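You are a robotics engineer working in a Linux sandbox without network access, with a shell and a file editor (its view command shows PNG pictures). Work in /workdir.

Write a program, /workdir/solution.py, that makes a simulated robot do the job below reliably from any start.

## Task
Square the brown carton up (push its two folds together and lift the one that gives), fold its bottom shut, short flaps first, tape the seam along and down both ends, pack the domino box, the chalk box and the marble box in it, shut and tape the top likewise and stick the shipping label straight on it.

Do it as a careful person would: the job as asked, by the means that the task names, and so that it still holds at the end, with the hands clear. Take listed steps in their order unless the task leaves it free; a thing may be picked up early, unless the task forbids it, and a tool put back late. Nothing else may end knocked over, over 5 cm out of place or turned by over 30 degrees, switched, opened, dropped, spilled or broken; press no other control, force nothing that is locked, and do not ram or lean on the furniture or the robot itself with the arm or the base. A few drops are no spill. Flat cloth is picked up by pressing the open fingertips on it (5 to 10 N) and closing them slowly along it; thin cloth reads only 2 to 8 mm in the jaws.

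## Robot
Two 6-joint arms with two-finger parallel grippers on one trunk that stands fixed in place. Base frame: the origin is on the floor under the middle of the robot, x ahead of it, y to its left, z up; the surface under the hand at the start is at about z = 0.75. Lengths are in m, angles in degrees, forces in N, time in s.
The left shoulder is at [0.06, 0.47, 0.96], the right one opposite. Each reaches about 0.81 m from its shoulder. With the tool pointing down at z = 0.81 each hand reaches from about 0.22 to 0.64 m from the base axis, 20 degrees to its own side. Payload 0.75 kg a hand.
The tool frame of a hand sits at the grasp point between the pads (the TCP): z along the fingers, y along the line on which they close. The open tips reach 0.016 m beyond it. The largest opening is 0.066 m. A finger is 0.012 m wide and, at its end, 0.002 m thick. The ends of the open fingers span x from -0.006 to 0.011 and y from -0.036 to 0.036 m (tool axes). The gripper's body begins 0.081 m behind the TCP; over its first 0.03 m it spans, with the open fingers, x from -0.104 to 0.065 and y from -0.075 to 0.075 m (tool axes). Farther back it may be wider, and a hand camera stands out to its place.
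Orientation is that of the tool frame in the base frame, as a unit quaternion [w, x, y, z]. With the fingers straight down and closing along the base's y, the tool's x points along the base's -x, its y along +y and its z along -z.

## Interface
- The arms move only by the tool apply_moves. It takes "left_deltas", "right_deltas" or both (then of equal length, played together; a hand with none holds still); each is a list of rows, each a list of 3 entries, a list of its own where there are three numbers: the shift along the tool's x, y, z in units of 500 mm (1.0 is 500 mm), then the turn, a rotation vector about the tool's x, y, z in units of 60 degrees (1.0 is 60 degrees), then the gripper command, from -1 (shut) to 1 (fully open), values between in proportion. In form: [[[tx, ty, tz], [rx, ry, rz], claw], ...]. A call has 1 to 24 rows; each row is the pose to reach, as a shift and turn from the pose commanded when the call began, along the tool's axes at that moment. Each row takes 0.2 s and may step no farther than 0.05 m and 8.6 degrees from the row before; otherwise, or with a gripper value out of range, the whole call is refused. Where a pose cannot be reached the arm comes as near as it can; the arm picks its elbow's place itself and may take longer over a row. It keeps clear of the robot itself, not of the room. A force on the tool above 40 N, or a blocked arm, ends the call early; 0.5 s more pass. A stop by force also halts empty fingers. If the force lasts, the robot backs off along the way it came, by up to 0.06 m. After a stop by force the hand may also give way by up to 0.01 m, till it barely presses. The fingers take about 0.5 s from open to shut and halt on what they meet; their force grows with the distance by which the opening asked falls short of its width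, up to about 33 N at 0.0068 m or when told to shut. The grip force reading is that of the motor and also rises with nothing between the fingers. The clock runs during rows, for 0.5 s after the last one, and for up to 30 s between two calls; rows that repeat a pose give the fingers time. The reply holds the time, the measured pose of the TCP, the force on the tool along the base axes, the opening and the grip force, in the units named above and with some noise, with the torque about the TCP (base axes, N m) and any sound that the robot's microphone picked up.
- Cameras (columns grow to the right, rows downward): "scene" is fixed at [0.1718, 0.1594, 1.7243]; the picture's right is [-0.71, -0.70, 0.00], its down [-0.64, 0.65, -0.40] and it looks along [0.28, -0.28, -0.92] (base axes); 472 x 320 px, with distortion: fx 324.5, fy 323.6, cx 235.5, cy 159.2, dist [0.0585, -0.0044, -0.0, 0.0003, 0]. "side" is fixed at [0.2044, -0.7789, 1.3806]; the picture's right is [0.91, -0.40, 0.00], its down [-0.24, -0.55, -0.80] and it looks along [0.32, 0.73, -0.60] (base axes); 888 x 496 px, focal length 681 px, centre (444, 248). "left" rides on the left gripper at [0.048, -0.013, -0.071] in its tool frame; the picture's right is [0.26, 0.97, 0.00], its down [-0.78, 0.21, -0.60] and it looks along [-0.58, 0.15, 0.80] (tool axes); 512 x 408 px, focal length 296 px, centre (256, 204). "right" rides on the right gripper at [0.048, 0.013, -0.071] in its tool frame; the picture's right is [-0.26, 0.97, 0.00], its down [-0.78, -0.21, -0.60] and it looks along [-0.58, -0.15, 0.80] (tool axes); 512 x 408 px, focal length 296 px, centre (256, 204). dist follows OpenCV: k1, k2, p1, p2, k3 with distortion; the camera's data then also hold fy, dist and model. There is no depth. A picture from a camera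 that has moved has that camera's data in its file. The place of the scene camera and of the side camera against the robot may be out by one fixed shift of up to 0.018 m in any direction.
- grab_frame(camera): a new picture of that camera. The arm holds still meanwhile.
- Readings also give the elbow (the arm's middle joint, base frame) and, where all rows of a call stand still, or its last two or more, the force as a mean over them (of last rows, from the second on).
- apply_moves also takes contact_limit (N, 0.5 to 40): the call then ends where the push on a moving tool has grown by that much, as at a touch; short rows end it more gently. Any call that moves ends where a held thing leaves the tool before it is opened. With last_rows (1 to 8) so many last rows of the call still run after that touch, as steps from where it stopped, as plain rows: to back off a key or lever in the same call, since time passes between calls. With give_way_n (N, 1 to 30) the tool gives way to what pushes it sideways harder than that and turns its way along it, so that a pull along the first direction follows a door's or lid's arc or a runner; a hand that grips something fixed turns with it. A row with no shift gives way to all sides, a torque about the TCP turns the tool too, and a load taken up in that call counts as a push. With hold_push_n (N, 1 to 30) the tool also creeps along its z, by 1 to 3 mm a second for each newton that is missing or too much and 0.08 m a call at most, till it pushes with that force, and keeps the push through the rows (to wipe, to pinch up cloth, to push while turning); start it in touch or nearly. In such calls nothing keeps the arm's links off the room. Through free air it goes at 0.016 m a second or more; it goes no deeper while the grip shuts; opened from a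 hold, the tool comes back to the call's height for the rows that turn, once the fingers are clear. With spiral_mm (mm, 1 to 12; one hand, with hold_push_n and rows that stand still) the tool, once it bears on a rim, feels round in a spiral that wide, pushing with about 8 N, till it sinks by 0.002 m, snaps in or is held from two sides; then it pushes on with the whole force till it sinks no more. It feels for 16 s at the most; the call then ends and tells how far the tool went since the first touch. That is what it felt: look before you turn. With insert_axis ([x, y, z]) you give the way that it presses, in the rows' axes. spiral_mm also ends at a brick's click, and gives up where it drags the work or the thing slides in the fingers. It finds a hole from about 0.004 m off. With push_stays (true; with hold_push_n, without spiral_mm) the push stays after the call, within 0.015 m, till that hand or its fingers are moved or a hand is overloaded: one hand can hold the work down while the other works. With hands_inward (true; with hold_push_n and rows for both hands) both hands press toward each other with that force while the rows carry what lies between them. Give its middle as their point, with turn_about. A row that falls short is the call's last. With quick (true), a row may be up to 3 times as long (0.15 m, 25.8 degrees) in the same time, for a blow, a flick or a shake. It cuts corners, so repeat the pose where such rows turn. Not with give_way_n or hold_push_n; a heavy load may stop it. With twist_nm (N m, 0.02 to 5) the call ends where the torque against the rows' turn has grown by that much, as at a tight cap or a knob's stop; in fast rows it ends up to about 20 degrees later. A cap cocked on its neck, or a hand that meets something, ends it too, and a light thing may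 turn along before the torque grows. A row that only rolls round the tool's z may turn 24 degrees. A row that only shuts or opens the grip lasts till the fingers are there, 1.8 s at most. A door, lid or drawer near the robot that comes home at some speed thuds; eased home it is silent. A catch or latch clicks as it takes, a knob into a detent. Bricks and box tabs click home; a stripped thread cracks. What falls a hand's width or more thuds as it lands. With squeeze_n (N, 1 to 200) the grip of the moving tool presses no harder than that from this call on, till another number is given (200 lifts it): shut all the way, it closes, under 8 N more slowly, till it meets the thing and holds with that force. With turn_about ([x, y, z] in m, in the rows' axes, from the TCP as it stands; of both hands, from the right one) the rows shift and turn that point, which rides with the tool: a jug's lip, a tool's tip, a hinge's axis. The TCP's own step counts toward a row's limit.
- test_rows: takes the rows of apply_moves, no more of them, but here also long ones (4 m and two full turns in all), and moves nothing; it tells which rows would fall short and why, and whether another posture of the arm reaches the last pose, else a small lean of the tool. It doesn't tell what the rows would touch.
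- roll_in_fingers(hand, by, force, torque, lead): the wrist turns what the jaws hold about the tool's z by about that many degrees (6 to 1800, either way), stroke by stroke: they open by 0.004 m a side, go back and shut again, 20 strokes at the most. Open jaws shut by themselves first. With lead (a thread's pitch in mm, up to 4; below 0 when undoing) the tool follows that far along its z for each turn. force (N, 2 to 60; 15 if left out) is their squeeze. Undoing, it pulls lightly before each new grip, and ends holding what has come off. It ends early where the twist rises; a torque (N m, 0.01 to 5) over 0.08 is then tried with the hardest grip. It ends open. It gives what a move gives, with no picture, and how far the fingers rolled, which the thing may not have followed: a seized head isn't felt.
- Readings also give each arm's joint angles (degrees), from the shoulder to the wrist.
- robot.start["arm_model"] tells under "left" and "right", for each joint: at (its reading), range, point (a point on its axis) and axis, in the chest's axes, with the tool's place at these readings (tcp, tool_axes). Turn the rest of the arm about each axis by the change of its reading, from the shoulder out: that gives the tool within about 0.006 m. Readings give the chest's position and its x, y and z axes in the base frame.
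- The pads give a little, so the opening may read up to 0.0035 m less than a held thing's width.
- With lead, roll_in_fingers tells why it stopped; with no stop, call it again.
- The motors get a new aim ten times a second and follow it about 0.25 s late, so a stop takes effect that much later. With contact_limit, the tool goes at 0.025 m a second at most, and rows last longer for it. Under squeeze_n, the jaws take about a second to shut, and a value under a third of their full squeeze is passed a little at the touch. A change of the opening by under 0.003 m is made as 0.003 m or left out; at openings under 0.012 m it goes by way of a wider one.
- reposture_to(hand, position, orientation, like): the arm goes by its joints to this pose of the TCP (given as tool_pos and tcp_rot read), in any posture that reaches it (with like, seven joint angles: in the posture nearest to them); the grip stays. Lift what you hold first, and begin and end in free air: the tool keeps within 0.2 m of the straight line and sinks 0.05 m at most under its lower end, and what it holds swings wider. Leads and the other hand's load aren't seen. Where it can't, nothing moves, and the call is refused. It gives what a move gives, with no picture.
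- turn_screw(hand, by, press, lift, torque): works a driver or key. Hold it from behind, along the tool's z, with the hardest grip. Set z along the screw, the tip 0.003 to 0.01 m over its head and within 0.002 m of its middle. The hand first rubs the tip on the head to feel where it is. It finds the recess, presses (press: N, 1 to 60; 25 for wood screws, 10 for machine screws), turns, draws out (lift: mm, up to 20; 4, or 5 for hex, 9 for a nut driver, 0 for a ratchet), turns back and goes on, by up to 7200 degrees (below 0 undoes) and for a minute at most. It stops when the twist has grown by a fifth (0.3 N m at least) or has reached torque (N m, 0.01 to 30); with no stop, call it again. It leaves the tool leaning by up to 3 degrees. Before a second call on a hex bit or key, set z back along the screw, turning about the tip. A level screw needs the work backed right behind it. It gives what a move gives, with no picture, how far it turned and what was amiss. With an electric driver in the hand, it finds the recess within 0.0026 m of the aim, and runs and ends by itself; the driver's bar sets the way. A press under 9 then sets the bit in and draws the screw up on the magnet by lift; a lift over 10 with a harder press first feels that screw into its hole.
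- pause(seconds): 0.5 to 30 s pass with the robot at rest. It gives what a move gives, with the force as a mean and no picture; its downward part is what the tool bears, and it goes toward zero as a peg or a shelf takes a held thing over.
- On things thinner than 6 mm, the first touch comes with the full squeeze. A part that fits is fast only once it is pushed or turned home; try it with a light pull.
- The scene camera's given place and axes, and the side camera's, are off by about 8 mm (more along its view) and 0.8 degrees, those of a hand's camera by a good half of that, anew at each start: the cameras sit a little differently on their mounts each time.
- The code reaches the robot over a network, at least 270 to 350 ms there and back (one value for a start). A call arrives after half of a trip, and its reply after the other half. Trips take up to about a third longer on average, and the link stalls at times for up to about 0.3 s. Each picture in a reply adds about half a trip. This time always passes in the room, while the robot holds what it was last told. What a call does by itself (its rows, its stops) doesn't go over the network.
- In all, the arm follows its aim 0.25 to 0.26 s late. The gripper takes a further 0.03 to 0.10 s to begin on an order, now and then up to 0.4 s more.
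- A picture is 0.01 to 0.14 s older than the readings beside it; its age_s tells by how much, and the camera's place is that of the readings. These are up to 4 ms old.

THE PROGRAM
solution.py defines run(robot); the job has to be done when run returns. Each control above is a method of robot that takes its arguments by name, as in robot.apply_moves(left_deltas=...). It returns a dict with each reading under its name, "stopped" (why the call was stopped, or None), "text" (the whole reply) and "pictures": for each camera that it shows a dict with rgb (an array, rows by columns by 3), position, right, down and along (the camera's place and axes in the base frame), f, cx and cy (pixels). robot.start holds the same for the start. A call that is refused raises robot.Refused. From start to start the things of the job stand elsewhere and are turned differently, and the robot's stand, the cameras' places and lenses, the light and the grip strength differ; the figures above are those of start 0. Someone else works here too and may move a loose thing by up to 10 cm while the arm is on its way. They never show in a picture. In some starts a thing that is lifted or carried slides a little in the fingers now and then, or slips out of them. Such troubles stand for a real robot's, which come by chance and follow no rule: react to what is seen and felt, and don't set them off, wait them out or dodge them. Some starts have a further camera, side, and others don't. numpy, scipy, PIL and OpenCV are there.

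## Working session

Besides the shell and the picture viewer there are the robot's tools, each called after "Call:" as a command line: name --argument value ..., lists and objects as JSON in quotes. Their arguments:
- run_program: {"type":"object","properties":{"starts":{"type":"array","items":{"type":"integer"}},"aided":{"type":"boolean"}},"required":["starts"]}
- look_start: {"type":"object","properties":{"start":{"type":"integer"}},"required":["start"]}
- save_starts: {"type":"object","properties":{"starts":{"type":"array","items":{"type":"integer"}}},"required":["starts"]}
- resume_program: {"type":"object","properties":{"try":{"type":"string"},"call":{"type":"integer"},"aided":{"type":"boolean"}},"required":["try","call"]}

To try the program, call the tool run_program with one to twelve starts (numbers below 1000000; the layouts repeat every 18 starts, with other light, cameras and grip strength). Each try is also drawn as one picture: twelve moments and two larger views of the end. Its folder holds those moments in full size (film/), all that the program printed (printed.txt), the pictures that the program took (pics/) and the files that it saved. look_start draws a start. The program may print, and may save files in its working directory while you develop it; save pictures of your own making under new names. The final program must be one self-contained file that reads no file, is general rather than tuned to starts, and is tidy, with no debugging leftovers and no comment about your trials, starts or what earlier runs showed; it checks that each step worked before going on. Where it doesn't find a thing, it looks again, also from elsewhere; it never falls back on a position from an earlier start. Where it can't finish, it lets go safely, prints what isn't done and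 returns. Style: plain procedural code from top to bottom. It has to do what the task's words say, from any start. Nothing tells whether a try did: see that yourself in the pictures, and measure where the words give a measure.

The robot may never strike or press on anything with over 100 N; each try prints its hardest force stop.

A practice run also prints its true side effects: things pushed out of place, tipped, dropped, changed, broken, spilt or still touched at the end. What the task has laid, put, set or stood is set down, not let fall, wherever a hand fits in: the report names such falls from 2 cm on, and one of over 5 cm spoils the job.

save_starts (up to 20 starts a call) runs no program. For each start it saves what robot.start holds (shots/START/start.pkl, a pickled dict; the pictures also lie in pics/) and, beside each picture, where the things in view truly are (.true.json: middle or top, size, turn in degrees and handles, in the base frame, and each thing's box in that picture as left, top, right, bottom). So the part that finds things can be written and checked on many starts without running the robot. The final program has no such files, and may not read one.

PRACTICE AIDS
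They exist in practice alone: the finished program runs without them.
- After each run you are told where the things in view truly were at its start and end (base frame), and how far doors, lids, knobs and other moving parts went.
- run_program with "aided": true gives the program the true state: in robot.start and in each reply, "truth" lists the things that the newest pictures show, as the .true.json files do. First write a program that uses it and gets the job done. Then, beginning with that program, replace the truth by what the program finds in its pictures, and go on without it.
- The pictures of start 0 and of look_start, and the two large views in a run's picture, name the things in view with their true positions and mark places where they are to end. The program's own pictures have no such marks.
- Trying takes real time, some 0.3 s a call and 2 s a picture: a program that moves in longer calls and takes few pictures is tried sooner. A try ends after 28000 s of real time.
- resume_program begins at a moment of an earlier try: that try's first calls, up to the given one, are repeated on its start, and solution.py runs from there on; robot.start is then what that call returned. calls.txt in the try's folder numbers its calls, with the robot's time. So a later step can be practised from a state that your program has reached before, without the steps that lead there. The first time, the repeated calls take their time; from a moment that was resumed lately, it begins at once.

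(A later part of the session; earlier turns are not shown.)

View /workdir/v/a.png

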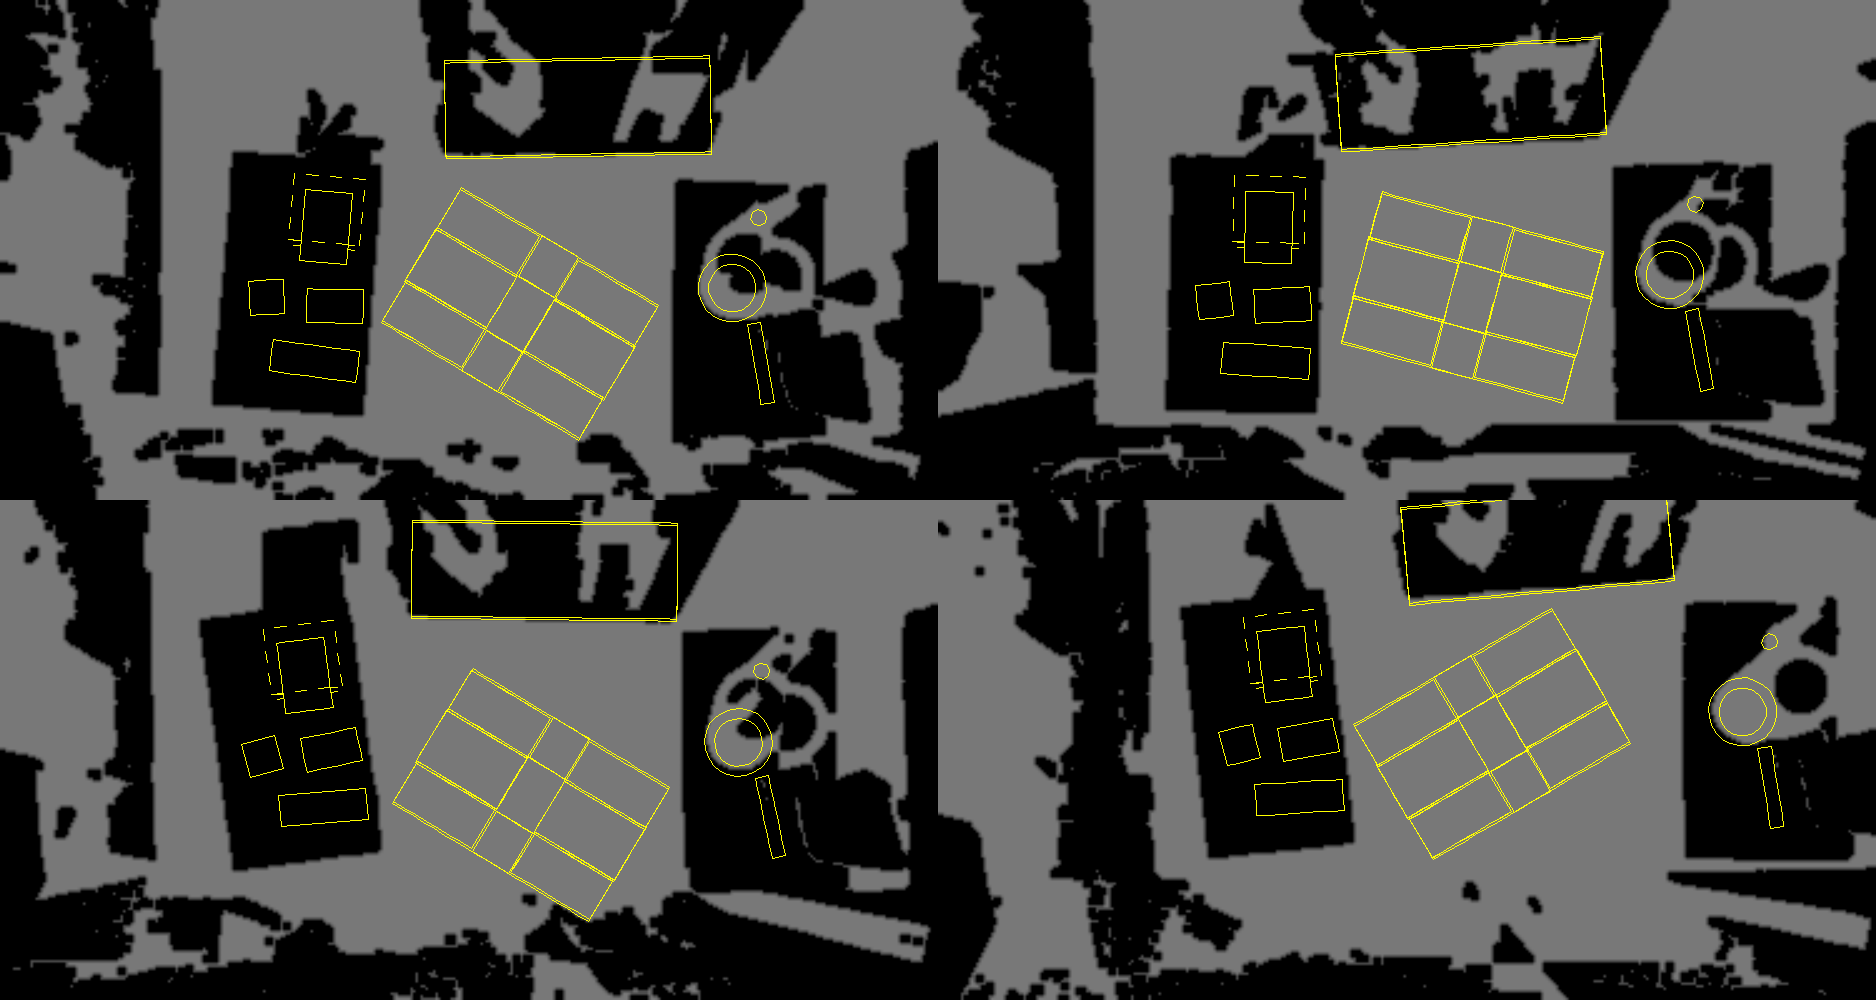

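```bash
cd /workdir && ls src dev && wc -l src/*.py
```

```text
dev:
all.txt
ba1.py
ba2.py
ba3.py
crop.py
dbg.py
dbg_old.py
design.py
dry.py
e1.py
e10.py
e11.py
e12.py
e13.py
e14.py
e15.py
e16.py
e17.py
e18.py
e19.py
e2.py
e20.py
e21.py
e22.py
e23.py
e24.py
e25.py
e26.py
e27.py
e28.py
e29.py
e3.py
e30.py
e31.py
e32.py
e33.py
e34.py
e35.py
e36.py
e37.py
e38.py
e39.py
e4.py
e40.py
e41.py
e42.py
e43.py
e44.py
e5.py
e6.py
e7.py
e8.py
e9.py
kin.py
lay.py
lib0.py
mk.sh
mont.py
mosaic0.py
t.py
u.py
vis0.py

src:
a_base.py
b_calib.py
c_room.py
d_vision.py
e_things.py
f_look.py
g_square.py
  339 src/a_base.py
  163 src/b_calib.py
  177 src/c_room.py
  202 src/d_vision.py
   97 src/e_things.py
  106 src/f_look.py
  126 src/g_square.py
 1210 total
```

```bash
cd /workdir && cat src/a_base.py src/c_room.py
```

```text
import cv2
import numpy as np
from scipy.sparse.csgraph import dijkstra
from scipy.spatial.distance import cdist
from scipy.spatial.transform import Rotation

HANDS = ('left', 'right')
X, Y, Z = np.eye(3)
S = {}          # what is known: the robot, its last readings, its calibration, the things


class Failed(Exception):
    """A step of the job that could not be done."""


def check(condition, complaint):
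    if not condition:
        raise Failed(complaint)


# ---------------------------------------------------------------- geometry

def sind(a):
    return np.sin(np.radians(a))


def cosd(a):
    return np.cos(np.radians(a))


def norm(v):
    return float(np.linalg.norm(v))


def unit(v):
    return np.asarray(v, float) / norm(v)


def ramp(x, a, b):
    """Goes from 0 at a to 1 at b."""
    return np.clip((x - a) / (b - a), 0, 1)


def wrap(a, period=360):
    return (a + period / 2) % period - period / 2


def heading(a):
    return np.array([cosd(a), sind(a), 0.0])


def yaw_of(v):
    return float(np.degrees(np.arctan2(v[1], v[0])))


def turn(degrees):
    """Rotation matrix of a rotation vector in degrees."""
    return cv2.Rodrigues(np.radians(np.array(degrees, float)))[0]


def turn_of(R):
    return np.degrees(Rotation.from_matrix(R).as_rotvec())


def axes_zy(z, y):
    """Tool axes with the fingers along z, closing as near along y as can be."""
    z = unit(z)
    y = unit(y - z * np.dot(y, z))
    return np.column_stack([np.cross(y, z), y, z])


def axes_zx(z, x):
    z = unit(z)
    x = unit(x - z * np.dot(x, z))
    return np.column_stack([x, np.cross(z, x), z])


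def placed(point, R, offset):
    """The tool pose that brings the tool's point `offset` to `point`."""
    return point - R @ np.asarray(offset, float), R


def shifted(target, by):
    """A pose with its grip, shifted and without any push."""
    return (target[0] + by, *target[1:3])


# ---------------------------------------------------------------- the arms

LIMITS = np.array([[-175, 175], [-104, 70], [2, 178], [-175, 175], [-105, 126], [-175, 175]], float)
STIFFNESS = np.array([3.7, 3.7, 3.7, 0.9, 1.7, 0.18])      # N m for a degree
UPPER, FORE, HAND, BEND = 0.30594, 0.3, 0.1997, 11.31
SIDE = {'left': -1, 'right': 1}
OTHER = {'left': 'right', 'right': 'left'}
TIP = 0.016


def about_z(a):
    c, s = cosd(a), sind(a)
    return np.array([[c, -s, 0], [s, c, 0], [0, 0, 1.0]])


def about_y(a):
    c, s = cosd(a), sind(a)
    return np.array([[c, 0, s], [0, 1.0, 0], [-s, 0, c]])


def shoulder(hand):
    return np.array([0.06, -SIDE[hand] * 0.47, 0.96])


def links(hand, q):
    """Elbow, wrist, TCP and tool axes at the joint angles q."""
    s = SIDE[hand]
    A = about_z(s * q[0])
    B = A @ about_y(q[1] + q[2])
    R = B @ about_z(s * q[3]) @ about_y(q[4]) @ about_z(s * q[5])
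    elbow = shoulder(hand) + A @ about_y(q[1] + BEND)[:, 2] * UPPER
    wrist = elbow + B[:, 2] * FORE
    return elbow, wrist, wrist + R[:, 2] * HAND, R


def forward(hand, q):
    return links(hand, q)[2:]


def inverse(hand, p, R, near=None, margin=0.0):
    """Joint angles for a tool pose, in the posture nearest to `near`; None if there are none."""
    s = SIDE[hand]
    d = p - R[:, 2] * HAND - shoulder(hand)
    reach = norm(d)
    if not 0.1 < reach < UPPER + FORE - 0.002 - margin * 0.002:
        return None
    azimuth = yaw_of(d)
    down = np.degrees(np.arccos(d[2] / reach))
    q2 = down - BEND - np.degrees(np.arccos((UPPER ** 2 + reach ** 2 - FORE ** 2) / (2 * UPPER * reach)))
    pitch = down + np.degrees(np.arccos((FORE ** 2 + reach ** 2 - UPPER ** 2) / (2 * FORE * reach)))
    W = (about_z(azimuth) @ about_y(pitch)).T @ R
    found = []
    for f in (1, -1):
        q = np.array([s * azimuth, q2, pitch - q2, s * yaw_of(f * W[:, 2]),
                      f * np.degrees(np.arccos(np.clip(W[2, 2], -1, 1))), s * yaw_of([-f * W[2, 0], f * W[2, 1]])])
        if (q >= LIMITS[:, 0] + margin).all() and (q <= LIMITS[:, 1] - margin).all():
            found.append(q)
    near = np.array([30, 0, 90, 0, 90, 0]) if near is None else near
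    return min(found, key=lambda q: np.abs(q - near).sum()) if found else None


def read_pose(hand):
    w, x, y, z = S['read'][hand + '_tcp_rot']
    return np.array(S['read'][hand + '_tool_pos']), Rotation.from_quat([x, y, z, w]).as_matrix()


def read_joints(hand):
    coarse = np.delete(S['read'][hand + '_joint angles'], 2)
    fine = inverse(hand, *read_pose(hand), near=coarse)
    return coarse if fine is None or np.abs(fine - coarse).max() > 0.5 else fine


def joints(hand):
    """The true joint angles: the readings plus their calibrated offsets."""
    return read_joints(hand) + S[hand]['offset']


def pose(hand):
    return forward(hand, joints(hand))


def aim(hand):
    """What the hand was last told: position, axes, grip and push."""
    return (*forward(hand, S[hand]['aim']), S[hand]['grip'], S[hand]['push'])


def gap(hand):
    return S['read'][hand + '_finger_gap']


def claw(width):
    return float(np.clip(2 * width / 0.066 - 1, -1, 1))


def call(name, **arguments):
    reply = getattr(S['robot'], name)(**arguments)
    if 'time' in reply:
        S['read'] = reply
    return reply


def trailing(hand, q, way):
    """How far the soft joints stay behind their command when they move in the senses `way`."""
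    elbow, wrist, tcp, _ = links(hand, q)
    out = heading(SIDE[hand] * q[0])
    load = 9.81 * np.dot(0.85 * elbow + 0.99 * wrist + 0.36 * tcp - 2.2 * shoulder(hand), out)
    friction = np.array([0.17, 0.1 + 0.16 * load, 0.32, 0.23, 0.29, 0.23]) * S[hand]['friction']
    return friction * way + np.array([0, -0.06 - 0.17 * load, -0.5, 0.05, 0.12, 0])


def yielding(hand, q, forces):
    """How far the soft joints give way where the hand exerts forces: a list of (force, its point in tool axes)."""
    elbow, wrist, tcp, R = links(hand, q)
    s = SIDE[hand]
    across, fore = about_z(s * q[0])[:, 1], unit(wrist - elbow)
    axes = np.array([s * Z, across, across, s * fore, turn(fore * s * q[3]) @ across, s * R[:, 2]])
    origins = np.array([shoulder(hand), shoulder(hand), elbow, wrist, wrist, wrist])
    return sum((axes * np.cross(tcp + R @ point - origins, force)).sum(1) for force, point in forces) / STIFFNESS


def sync(hand):
    """Command the pose where the arm stands, so that the commanded pose is known exactly."""
    reading = S['read']
    S[hand].update(command=read_pose(hand), aim=joints(hand), way=np.zeros(6), push=np.zeros(3))
    try:
        call('reposture_to', hand=hand, position=list(reading[hand + '_tool_pos']),
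             orientation=list(reading[hand + '_tcp_rot']), like=list(reading[hand + '_joint angles']))
    except S['robot'].Refused:
        pass


def rows_of(hand, commands):
    p0, R0 = S[hand]['command']
    return [[(R0.T @ (p - p0) / 0.5).tolist(), (turn_of(R0.T @ R) / 60).tolist(), float(g)] for p, R, g in commands]


def empty(hand):
    """Note that a hand holds nothing and pushes with its fingertips."""
    S[hand].update(point=np.array([0, 0, TIP]), weight=(np.zeros(3), np.zeros(3)), load=None)


def play(tracks, **options):
    """Run lists of (true joint angles, grip, push) for one or both arms. False if the robot stopped early."""
    commands = {hand: [] for hand in tracks}
    last = {hand: S[hand]['command'] for hand in tracks}
    for hand in tracks:
        S[hand]['aim'] = joints(hand)
    for k in range(max(len(track) for track in tracks.values())):
        goal, parts = {}, 1
        for hand, track in tracks.items():
            q, grip, push = track[min(k, len(track) - 1)]
            arm = S[hand]
            arm['way'] = np.clip(arm['way'] + (q - arm['aim']) / 0.25, -1, 1)
            arm.update(aim=q, grip=grip, push=push)
            given = yielding(hand, q, [(push, arm['point']), arm['weight']])
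            p, R = forward(hand, q - arm['offset'] + trailing(hand, q, arm['way']) + given)
            goal[hand] = p, turn_of(last[hand][1].T @ R)
            parts = max(parts, int(norm(p - last[hand][0]) / 0.049) + 1, int(norm(goal[hand][1]) / 8.4) + 1)
        for hand, (p, spin) in goal.items():
            p0, R0 = last[hand]
            commands[hand] += [(p0 + (p - p0) * i / parts, R0 @ turn(spin * i / parts), S[hand]['grip'])
                               for i in range(1, parts + 1)]
            last[hand] = commands[hand][-1][:2]
    for k in range(0, len(commands[hand]), 24):
        reply = call('apply_moves', **{h + '_deltas': rows_of(h, c[k:k + 24]) for h, c in commands.items()}, **options)
        for hand in tracks:
            S[hand]['command'] = commands[hand][k:k + 24][-1][:2]
        if reply['stopped'] or 'out of reach' in reply['text']:
            for hand in tracks:
                sync(hand)
            return False
    return True


def track_of(hand, poses):
    """Joint angles, grip and push along a list of (position, axes[, grip[, push]])."""
    q, grip, track = S[hand]['aim'], S[hand]['grip'], []
    for target in poses:
        q, before = inverse(hand, target[0], target[1], near=q), q
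        if q is None or (track and np.abs(q - before).max() > 60):
            raise Failed(f'the {hand} hand cannot reach {np.round(target[0], 3)}')
        grip = target[2] if len(target) > 2 else grip
        track.append((q, grip, target[3] if len(target) > 3 else np.zeros(3)))
    return track


def follow(hold=0, left=None, right=None, **options):
    """Move along lists of poses, one for each row."""
    lists = {hand: poses for hand, poses in zip(HANDS, (left, right)) if poses}
    return play({hand: track_of(hand, poses + poses[-1:] * hold) for hand, poses in lists.items()}, **options)


def between(a, b, count):
    """Poses from a to b. The grip is b's from the first; a push grows or fades on the way."""
    spin = turn_of(a[1].T @ b[1])
    pushes = [end[3] if len(end) > 3 else np.zeros(3) for end in (a, b)]
    return [(a[0] + (b[0] - a[0]) * f, a[1] @ turn(spin * f), *b[2:3],
             *([pushes[0] + (pushes[1] - pushes[0]) * f] if len(b) > 2 else [])) for f in np.arange(1, count + 1) / count]


def rows_needed(a, b, step):
    return int(max(norm(b[0] - a[0]) / step, norm(turn_of(a[1].T @ b[1])) / min(7, step * 250))) + 1


def move(left=None, right=None, step=0.035, **options):
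    """Move one or both tools in a straight line to (position, axes[, grip])."""
    goals = {hand: goal for hand, goal in zip(HANDS, (left, right)) if goal is not None}
    count = max(rows_needed(aim(hand), goal, step) for hand, goal in goals.items())
    return follow(**{hand: between(aim(hand), goal, count) for hand, goal in goals.items()}, **options)


def shift(hand, by, push=None, **options):
    p, R, grip, _ = aim(hand)
    return move(**{hand: (p + by, R, grip, np.zeros(3) if push is None else push)}, **options)


def sweep(poses_at, a, b, step, **options):
    """Move along the poses that a function gives by hand, for values from a to b."""
    poses = [poses_at(value) for value in np.linspace(a, b, int(abs(b - a) / step + 0.99) + 1)[1:]]
    return follow(**{hand: [both[hand] for both in poses] for hand in poses[0]}, **options)


def move_exactly(step=0.004, **goals):
    """Move to poses in free air and make up for what the arms fall short. Gives that extra way by hand."""
    extra = {hand: np.zeros(3) for hand in goals}
    for _ in range(3):
        move(**{hand: shifted(goal, extra[hand]) for hand, goal in goals.items()}, step=step, hold=1)
        misses = {hand: goal[0] - pose(hand)[0] for hand, goal in goals.items()}
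        if max(map(norm, misses.values())) < 0.0012:
            break
        extra = {hand: np.clip(extra[hand] + 0.7 * misses[hand], -0.006, 0.006) for hand in goals}
    return extra


def set_grip(hand, grip, hold=2, **options):
    return play({hand: [(S[hand]['aim'], grip, S[hand]['push'])] * (1 + hold)}, **options)


def joint_track(hand, way, grip, step):
    """Rows that lead by the joints through a list of joint angles."""
    track, grip = [], S[hand]['grip'] if grip is None else grip
    for a, b in zip([S[hand]['aim'], *way], way):
        poses = [forward(hand, q) for q in np.linspace(a, b, 11)]
        count = 10 * max(max(norm(m[0] - n[0]) / step, norm(turn_of(m[1].T @ n[1])) / (190 * step))
                         for m, n in zip(poses, poses[1:]))
        count = int(max(count, np.abs(b - a).max() / 12)) + 1
        track += [(q, grip, np.zeros(3)) for q in np.linspace(a, b, count + 1)[1:]]
    return track


def swing_joints(hand, way, grip=None, step=0.04):
    return play({hand: joint_track(hand, way, grip, step)})


# ---------------------------------------------------------------- room to move

def block(centre, size, R=np.eye(3)):
    return np.array(centre, float), R, np.array(size, float) / 2


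def outline(low, high, spacing=0.022):
    """Points along the edges of a box."""
    lines = [np.linspace(a, b, int(abs(b - a) / spacing) + 2) for a, b in zip(low, high)]
    grid = np.stack(np.meshgrid(*lines, indexing='ij'), -1).reshape(-1, 3)
    return grid[((grid == np.array(low)) | (grid == np.array(high))).sum(1) >= 2]


TRUNK = [block([-0.07, 0, 0.80], [0.5, 1.4, 0.06]), block([0, 0, 1.3], [0.07, 0.07, 1.0])]
HOUSING = np.vstack([outline([-0.017, -0.075, -0.097], [0.017, 0.075, -0.078]),
                     outline([0.02, -0.03, -0.092], [0.068, 0.03, -0.068]),
                     outline([-0.104, -0.026, -0.14], [-0.035, 0.026, -0.09]),
                     outline([-0.035, -0.028, -0.24], [0.028, 0.028, -0.1], 0.035)])
FINGER = np.array([[x, y, z] for z, xs, ys in ((0.016, (-0.003, 0.008), (0.002,)), (-0.003, (-0.01, 0.013), (0, 0.01)),
                                               (-0.022, (-0.018, 0.019), (0, 0.018)), (-0.04, (-0.025, 0.025), (0.005, 0.025)),
                                               (-0.06, (-0.025, 0.025), (0.005, 0.03))) for x in xs for y in ys])
FINGER_ROOT = np.array([[-0.03, 0.0, -0.085], [-0.03, 0.05, -0.085], [0.02, 0.04, -0.05]])
PARKED = {'left': np.array([25.0, -25, 125, 0, 75, 20]), 'right': np.array([25.0, -25, 125, 0, 75, 20])}


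def gripper_points(width):
    finger = FINGER + [0, width / 2, 0]
    return np.vstack([finger, finger * [1, -1, 1], HOUSING])


def body(hand, q, grip=None):
    """Points on a hand, its forearm and what it holds, with a radius for each."""
    elbow, wrist, p, R = links(hand, q)
    points = gripper_points(gap(hand) if grip is None else (grip + 1) * 0.033)
    points = p + (points if S[hand]['load'] is None else np.vstack([points, S[hand]['load']])) @ R.T
    return np.vstack([points, np.linspace(wrist, elbow, 9)]), np.r_[np.zeros(len(points)), np.full(9, 0.045)]


def room(*without):
    """The blocks of everything known to stand around."""
    boxes = TRUNK + [block([0.7, 0, S['table'] - 0.05], [1.2, 2, 0.1])] * ('table' not in without)
    return boxes + [box for name in S['things'] if name not in without for box in shape_at(name)[1]]


def clearance(solid, boxes):
    """The smallest distance of a body from the blocks; below zero where it is in one."""
    centres, axes, halves = map(np.array, zip(*boxes))
    d = np.abs((solid[0] - centres[:, None]) @ axes) - halves[:, None]
    return float((np.linalg.norm(np.maximum(d, 0), axis=-1) + np.minimum(d.max(-1), 0) - solid[1]).min())


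def apart(a, b):
    return float((cdist(a[0], b[0]) - a[1][:, None] - b[1]).min())


def joint_way(hand, poses, first):
    """Joint angles along the poses, beginning in the posture nearest to `first`; None where there is no such way."""
    way, q = [], first
    for target in poses:
        q = inverse(hand, target[0], target[1], near=q, margin=4)
        if q is None or (way and np.abs(q - way[-1]).max() > 110):
            return None
        way.append(q)
    return np.array(way)


def ease(way):
    """Degrees that a way keeps from the joints' ends and from a straight wrist or elbow."""
    return float(min((way - LIMITS[:, 0]).min(), (LIMITS[:, 1] - way).min(), np.abs(way[:, 4]).min() - 12,
                     way[:, 2].min() - 25))


def postures(hand, poses):
    """The ways along the poses with the wrist bent either way."""
    ways = {bend: joint_way(hand, poses, np.array([0, 0, 0, 0, 900 * bend, 0])) for bend in (1, -1)}
    return [way for bend, way in ways.items() if way is not None and (bend * way[:, 4] > 12).all()]


def effort(a, b):
    """About the seconds that it takes from one set of joint angles to another."""
    return np.linalg.norm((a - b) * [1.4, 1.4, 1.2, 0.7, 0.9, 0.7], axis=-1) / 40


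def rate(hand, poses, boxes, wanted=0.02):
    """The best posture for a list of poses: what speaks against it (infinite if it cannot be done), and its joint angles."""
    best = np.inf, None
    for way in postures(hand, poses):
        free = min(clearance(body(hand, q, target[2] if len(target) > 2 else None), boxes) for q, target in zip(way, poses))
        cost = (4 * ramp(ease(way), 16, -8) ** 2 + 6 * max(0, 1 - free / wanted) ** 2 + 0.04 * effort(way[0], S[hand]['aim'])
                + 0.2 * (way[0, 4] * S[hand]['aim'][4] < 0))
        if free > 0 and cost < best[0]:
            best = cost, way
    return best


def choose(hand, options, poses_of, boxes, wanted=0.02):
    """Out of (cost, option) pairs the option whose poses suit the arm best, with its joint angles."""
    best = np.inf, None, None
    for price, option in sorted(options, key=lambda pair: pair[0]):
        if price < best[0]:
            cost, way = rate(hand, poses_of(option), boxes, wanted)
            best = min(best, (price + cost, option, way), key=lambda entry: entry[0])
    if best[2] is None:
        raise Failed(f'the {hand} arm has no room or no reach')
    return best[1:]


def route(hand, goal, grip, without):
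    """Joint angles to pass on a free way to the goal; None if there is none. The wrist flips only by itself."""
    start, boxes, other = S[hand]['aim'], room(*without), body(OTHER[hand], joints(OTHER[hand]))

    def free(q):
        solid = body(hand, q, grip)
        return min(clearance(solid, boxes), apart(solid, other) - 0.01)

    def passable(a, b):
        return all(free(q) > min(0.03, *(room_there + 0.05 * effort(q, end) for end, room_there in ends)) - 0.004
                   for q in np.linspace(a, b, int(effort(a, b) * 14) + 2))

    ends, nodes, flips = [(q, free(q)) for q in (start, goal)], [start, goal], []
    if start[4] * goal[4] > 0 and passable(start, goal):
        return [goal]
    for q in (start, goal):
        p, R = forward(hand, q)
        nodes += [inverse(hand, p + by * far, R, q, 6) for by in (Z, -R[:, 2], Z - R[:, 2]) for far in (0.05, 0.11)]
    nodes = nodes[:2] + [q for q in nodes[2:] if q is not None and abs(q[4]) > 16]
    random = np.random.default_rng(0)
    for k in range(500):
        q = start + (goal - start) * random.uniform() + random.normal([0, -15, 5, 0, 0, 0], 12 + k / 15)
        q = np.clip(q, LIMITS[:, 0] + 12, LIMITS[:, 1] - 12)
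        q[4] = 18 if start[4] * goal[4] < 0 and k % 2 else q[4]
        if len(nodes) < 120 and abs(q[4]) >= 18 and q[2] > 35 and free(q) > 0.04:
            flips += [len(nodes)] if q[4] == 18 else []
            nodes += [q, q * [1, 1, 1, 1, -1, 1]] if q[4] == 18 else [q]
    nodes = np.array(nodes)
    cost = np.where(nodes[:, None, 4] * nodes[:, 4] > 0, effort(nodes[:, None], nodes) + 0.3, 0)
    for k in flips:
        cost[k, k + 1] = cost[k + 1, k] = 1
    passed = set()
    for _ in range(600):
        before, path = dijkstra(cost, indices=0, return_predecessors=True)[1], [1]
        if before[1] < 0:
            return None
        while path[0]:
            path.insert(0, before[path[0]])
        for a, b in zip(path, path[1:]):
            if (a, b) not in passed and not passable(nodes[a], nodes[b]):
                cost[a, b] = cost[b, a] = 0
                break
            passed.add((a, b))
        else:
            return list(nodes[path[1:]])


def travel(hand, goal, grip=None, without=(), step=0.04):
    """Take an arm to the joint angles `goal`, clear of everything known."""
    for _ in range(3):
        way = route(hand, goal, grip, without)
        if way is None:
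            raise Failed(f'the {hand} arm finds no free way')
        if swing_joints(hand, way, grip, step) and np.abs(joints(hand) - goal).max() < 12:
            return
        sync(hand)
    raise Failed(f'the {hand} arm is held up on its way')


def park(hand):
    travel(hand, PARKED[hand])


def make_room(hand, way):
    """Park the other arm if it stands near the way of this one."""
    other = body(OTHER[hand], joints(OTHER[hand]))
    if min(apart(body(hand, q), other) for q in way) < 0.05:
        park(OTHER[hand])
```

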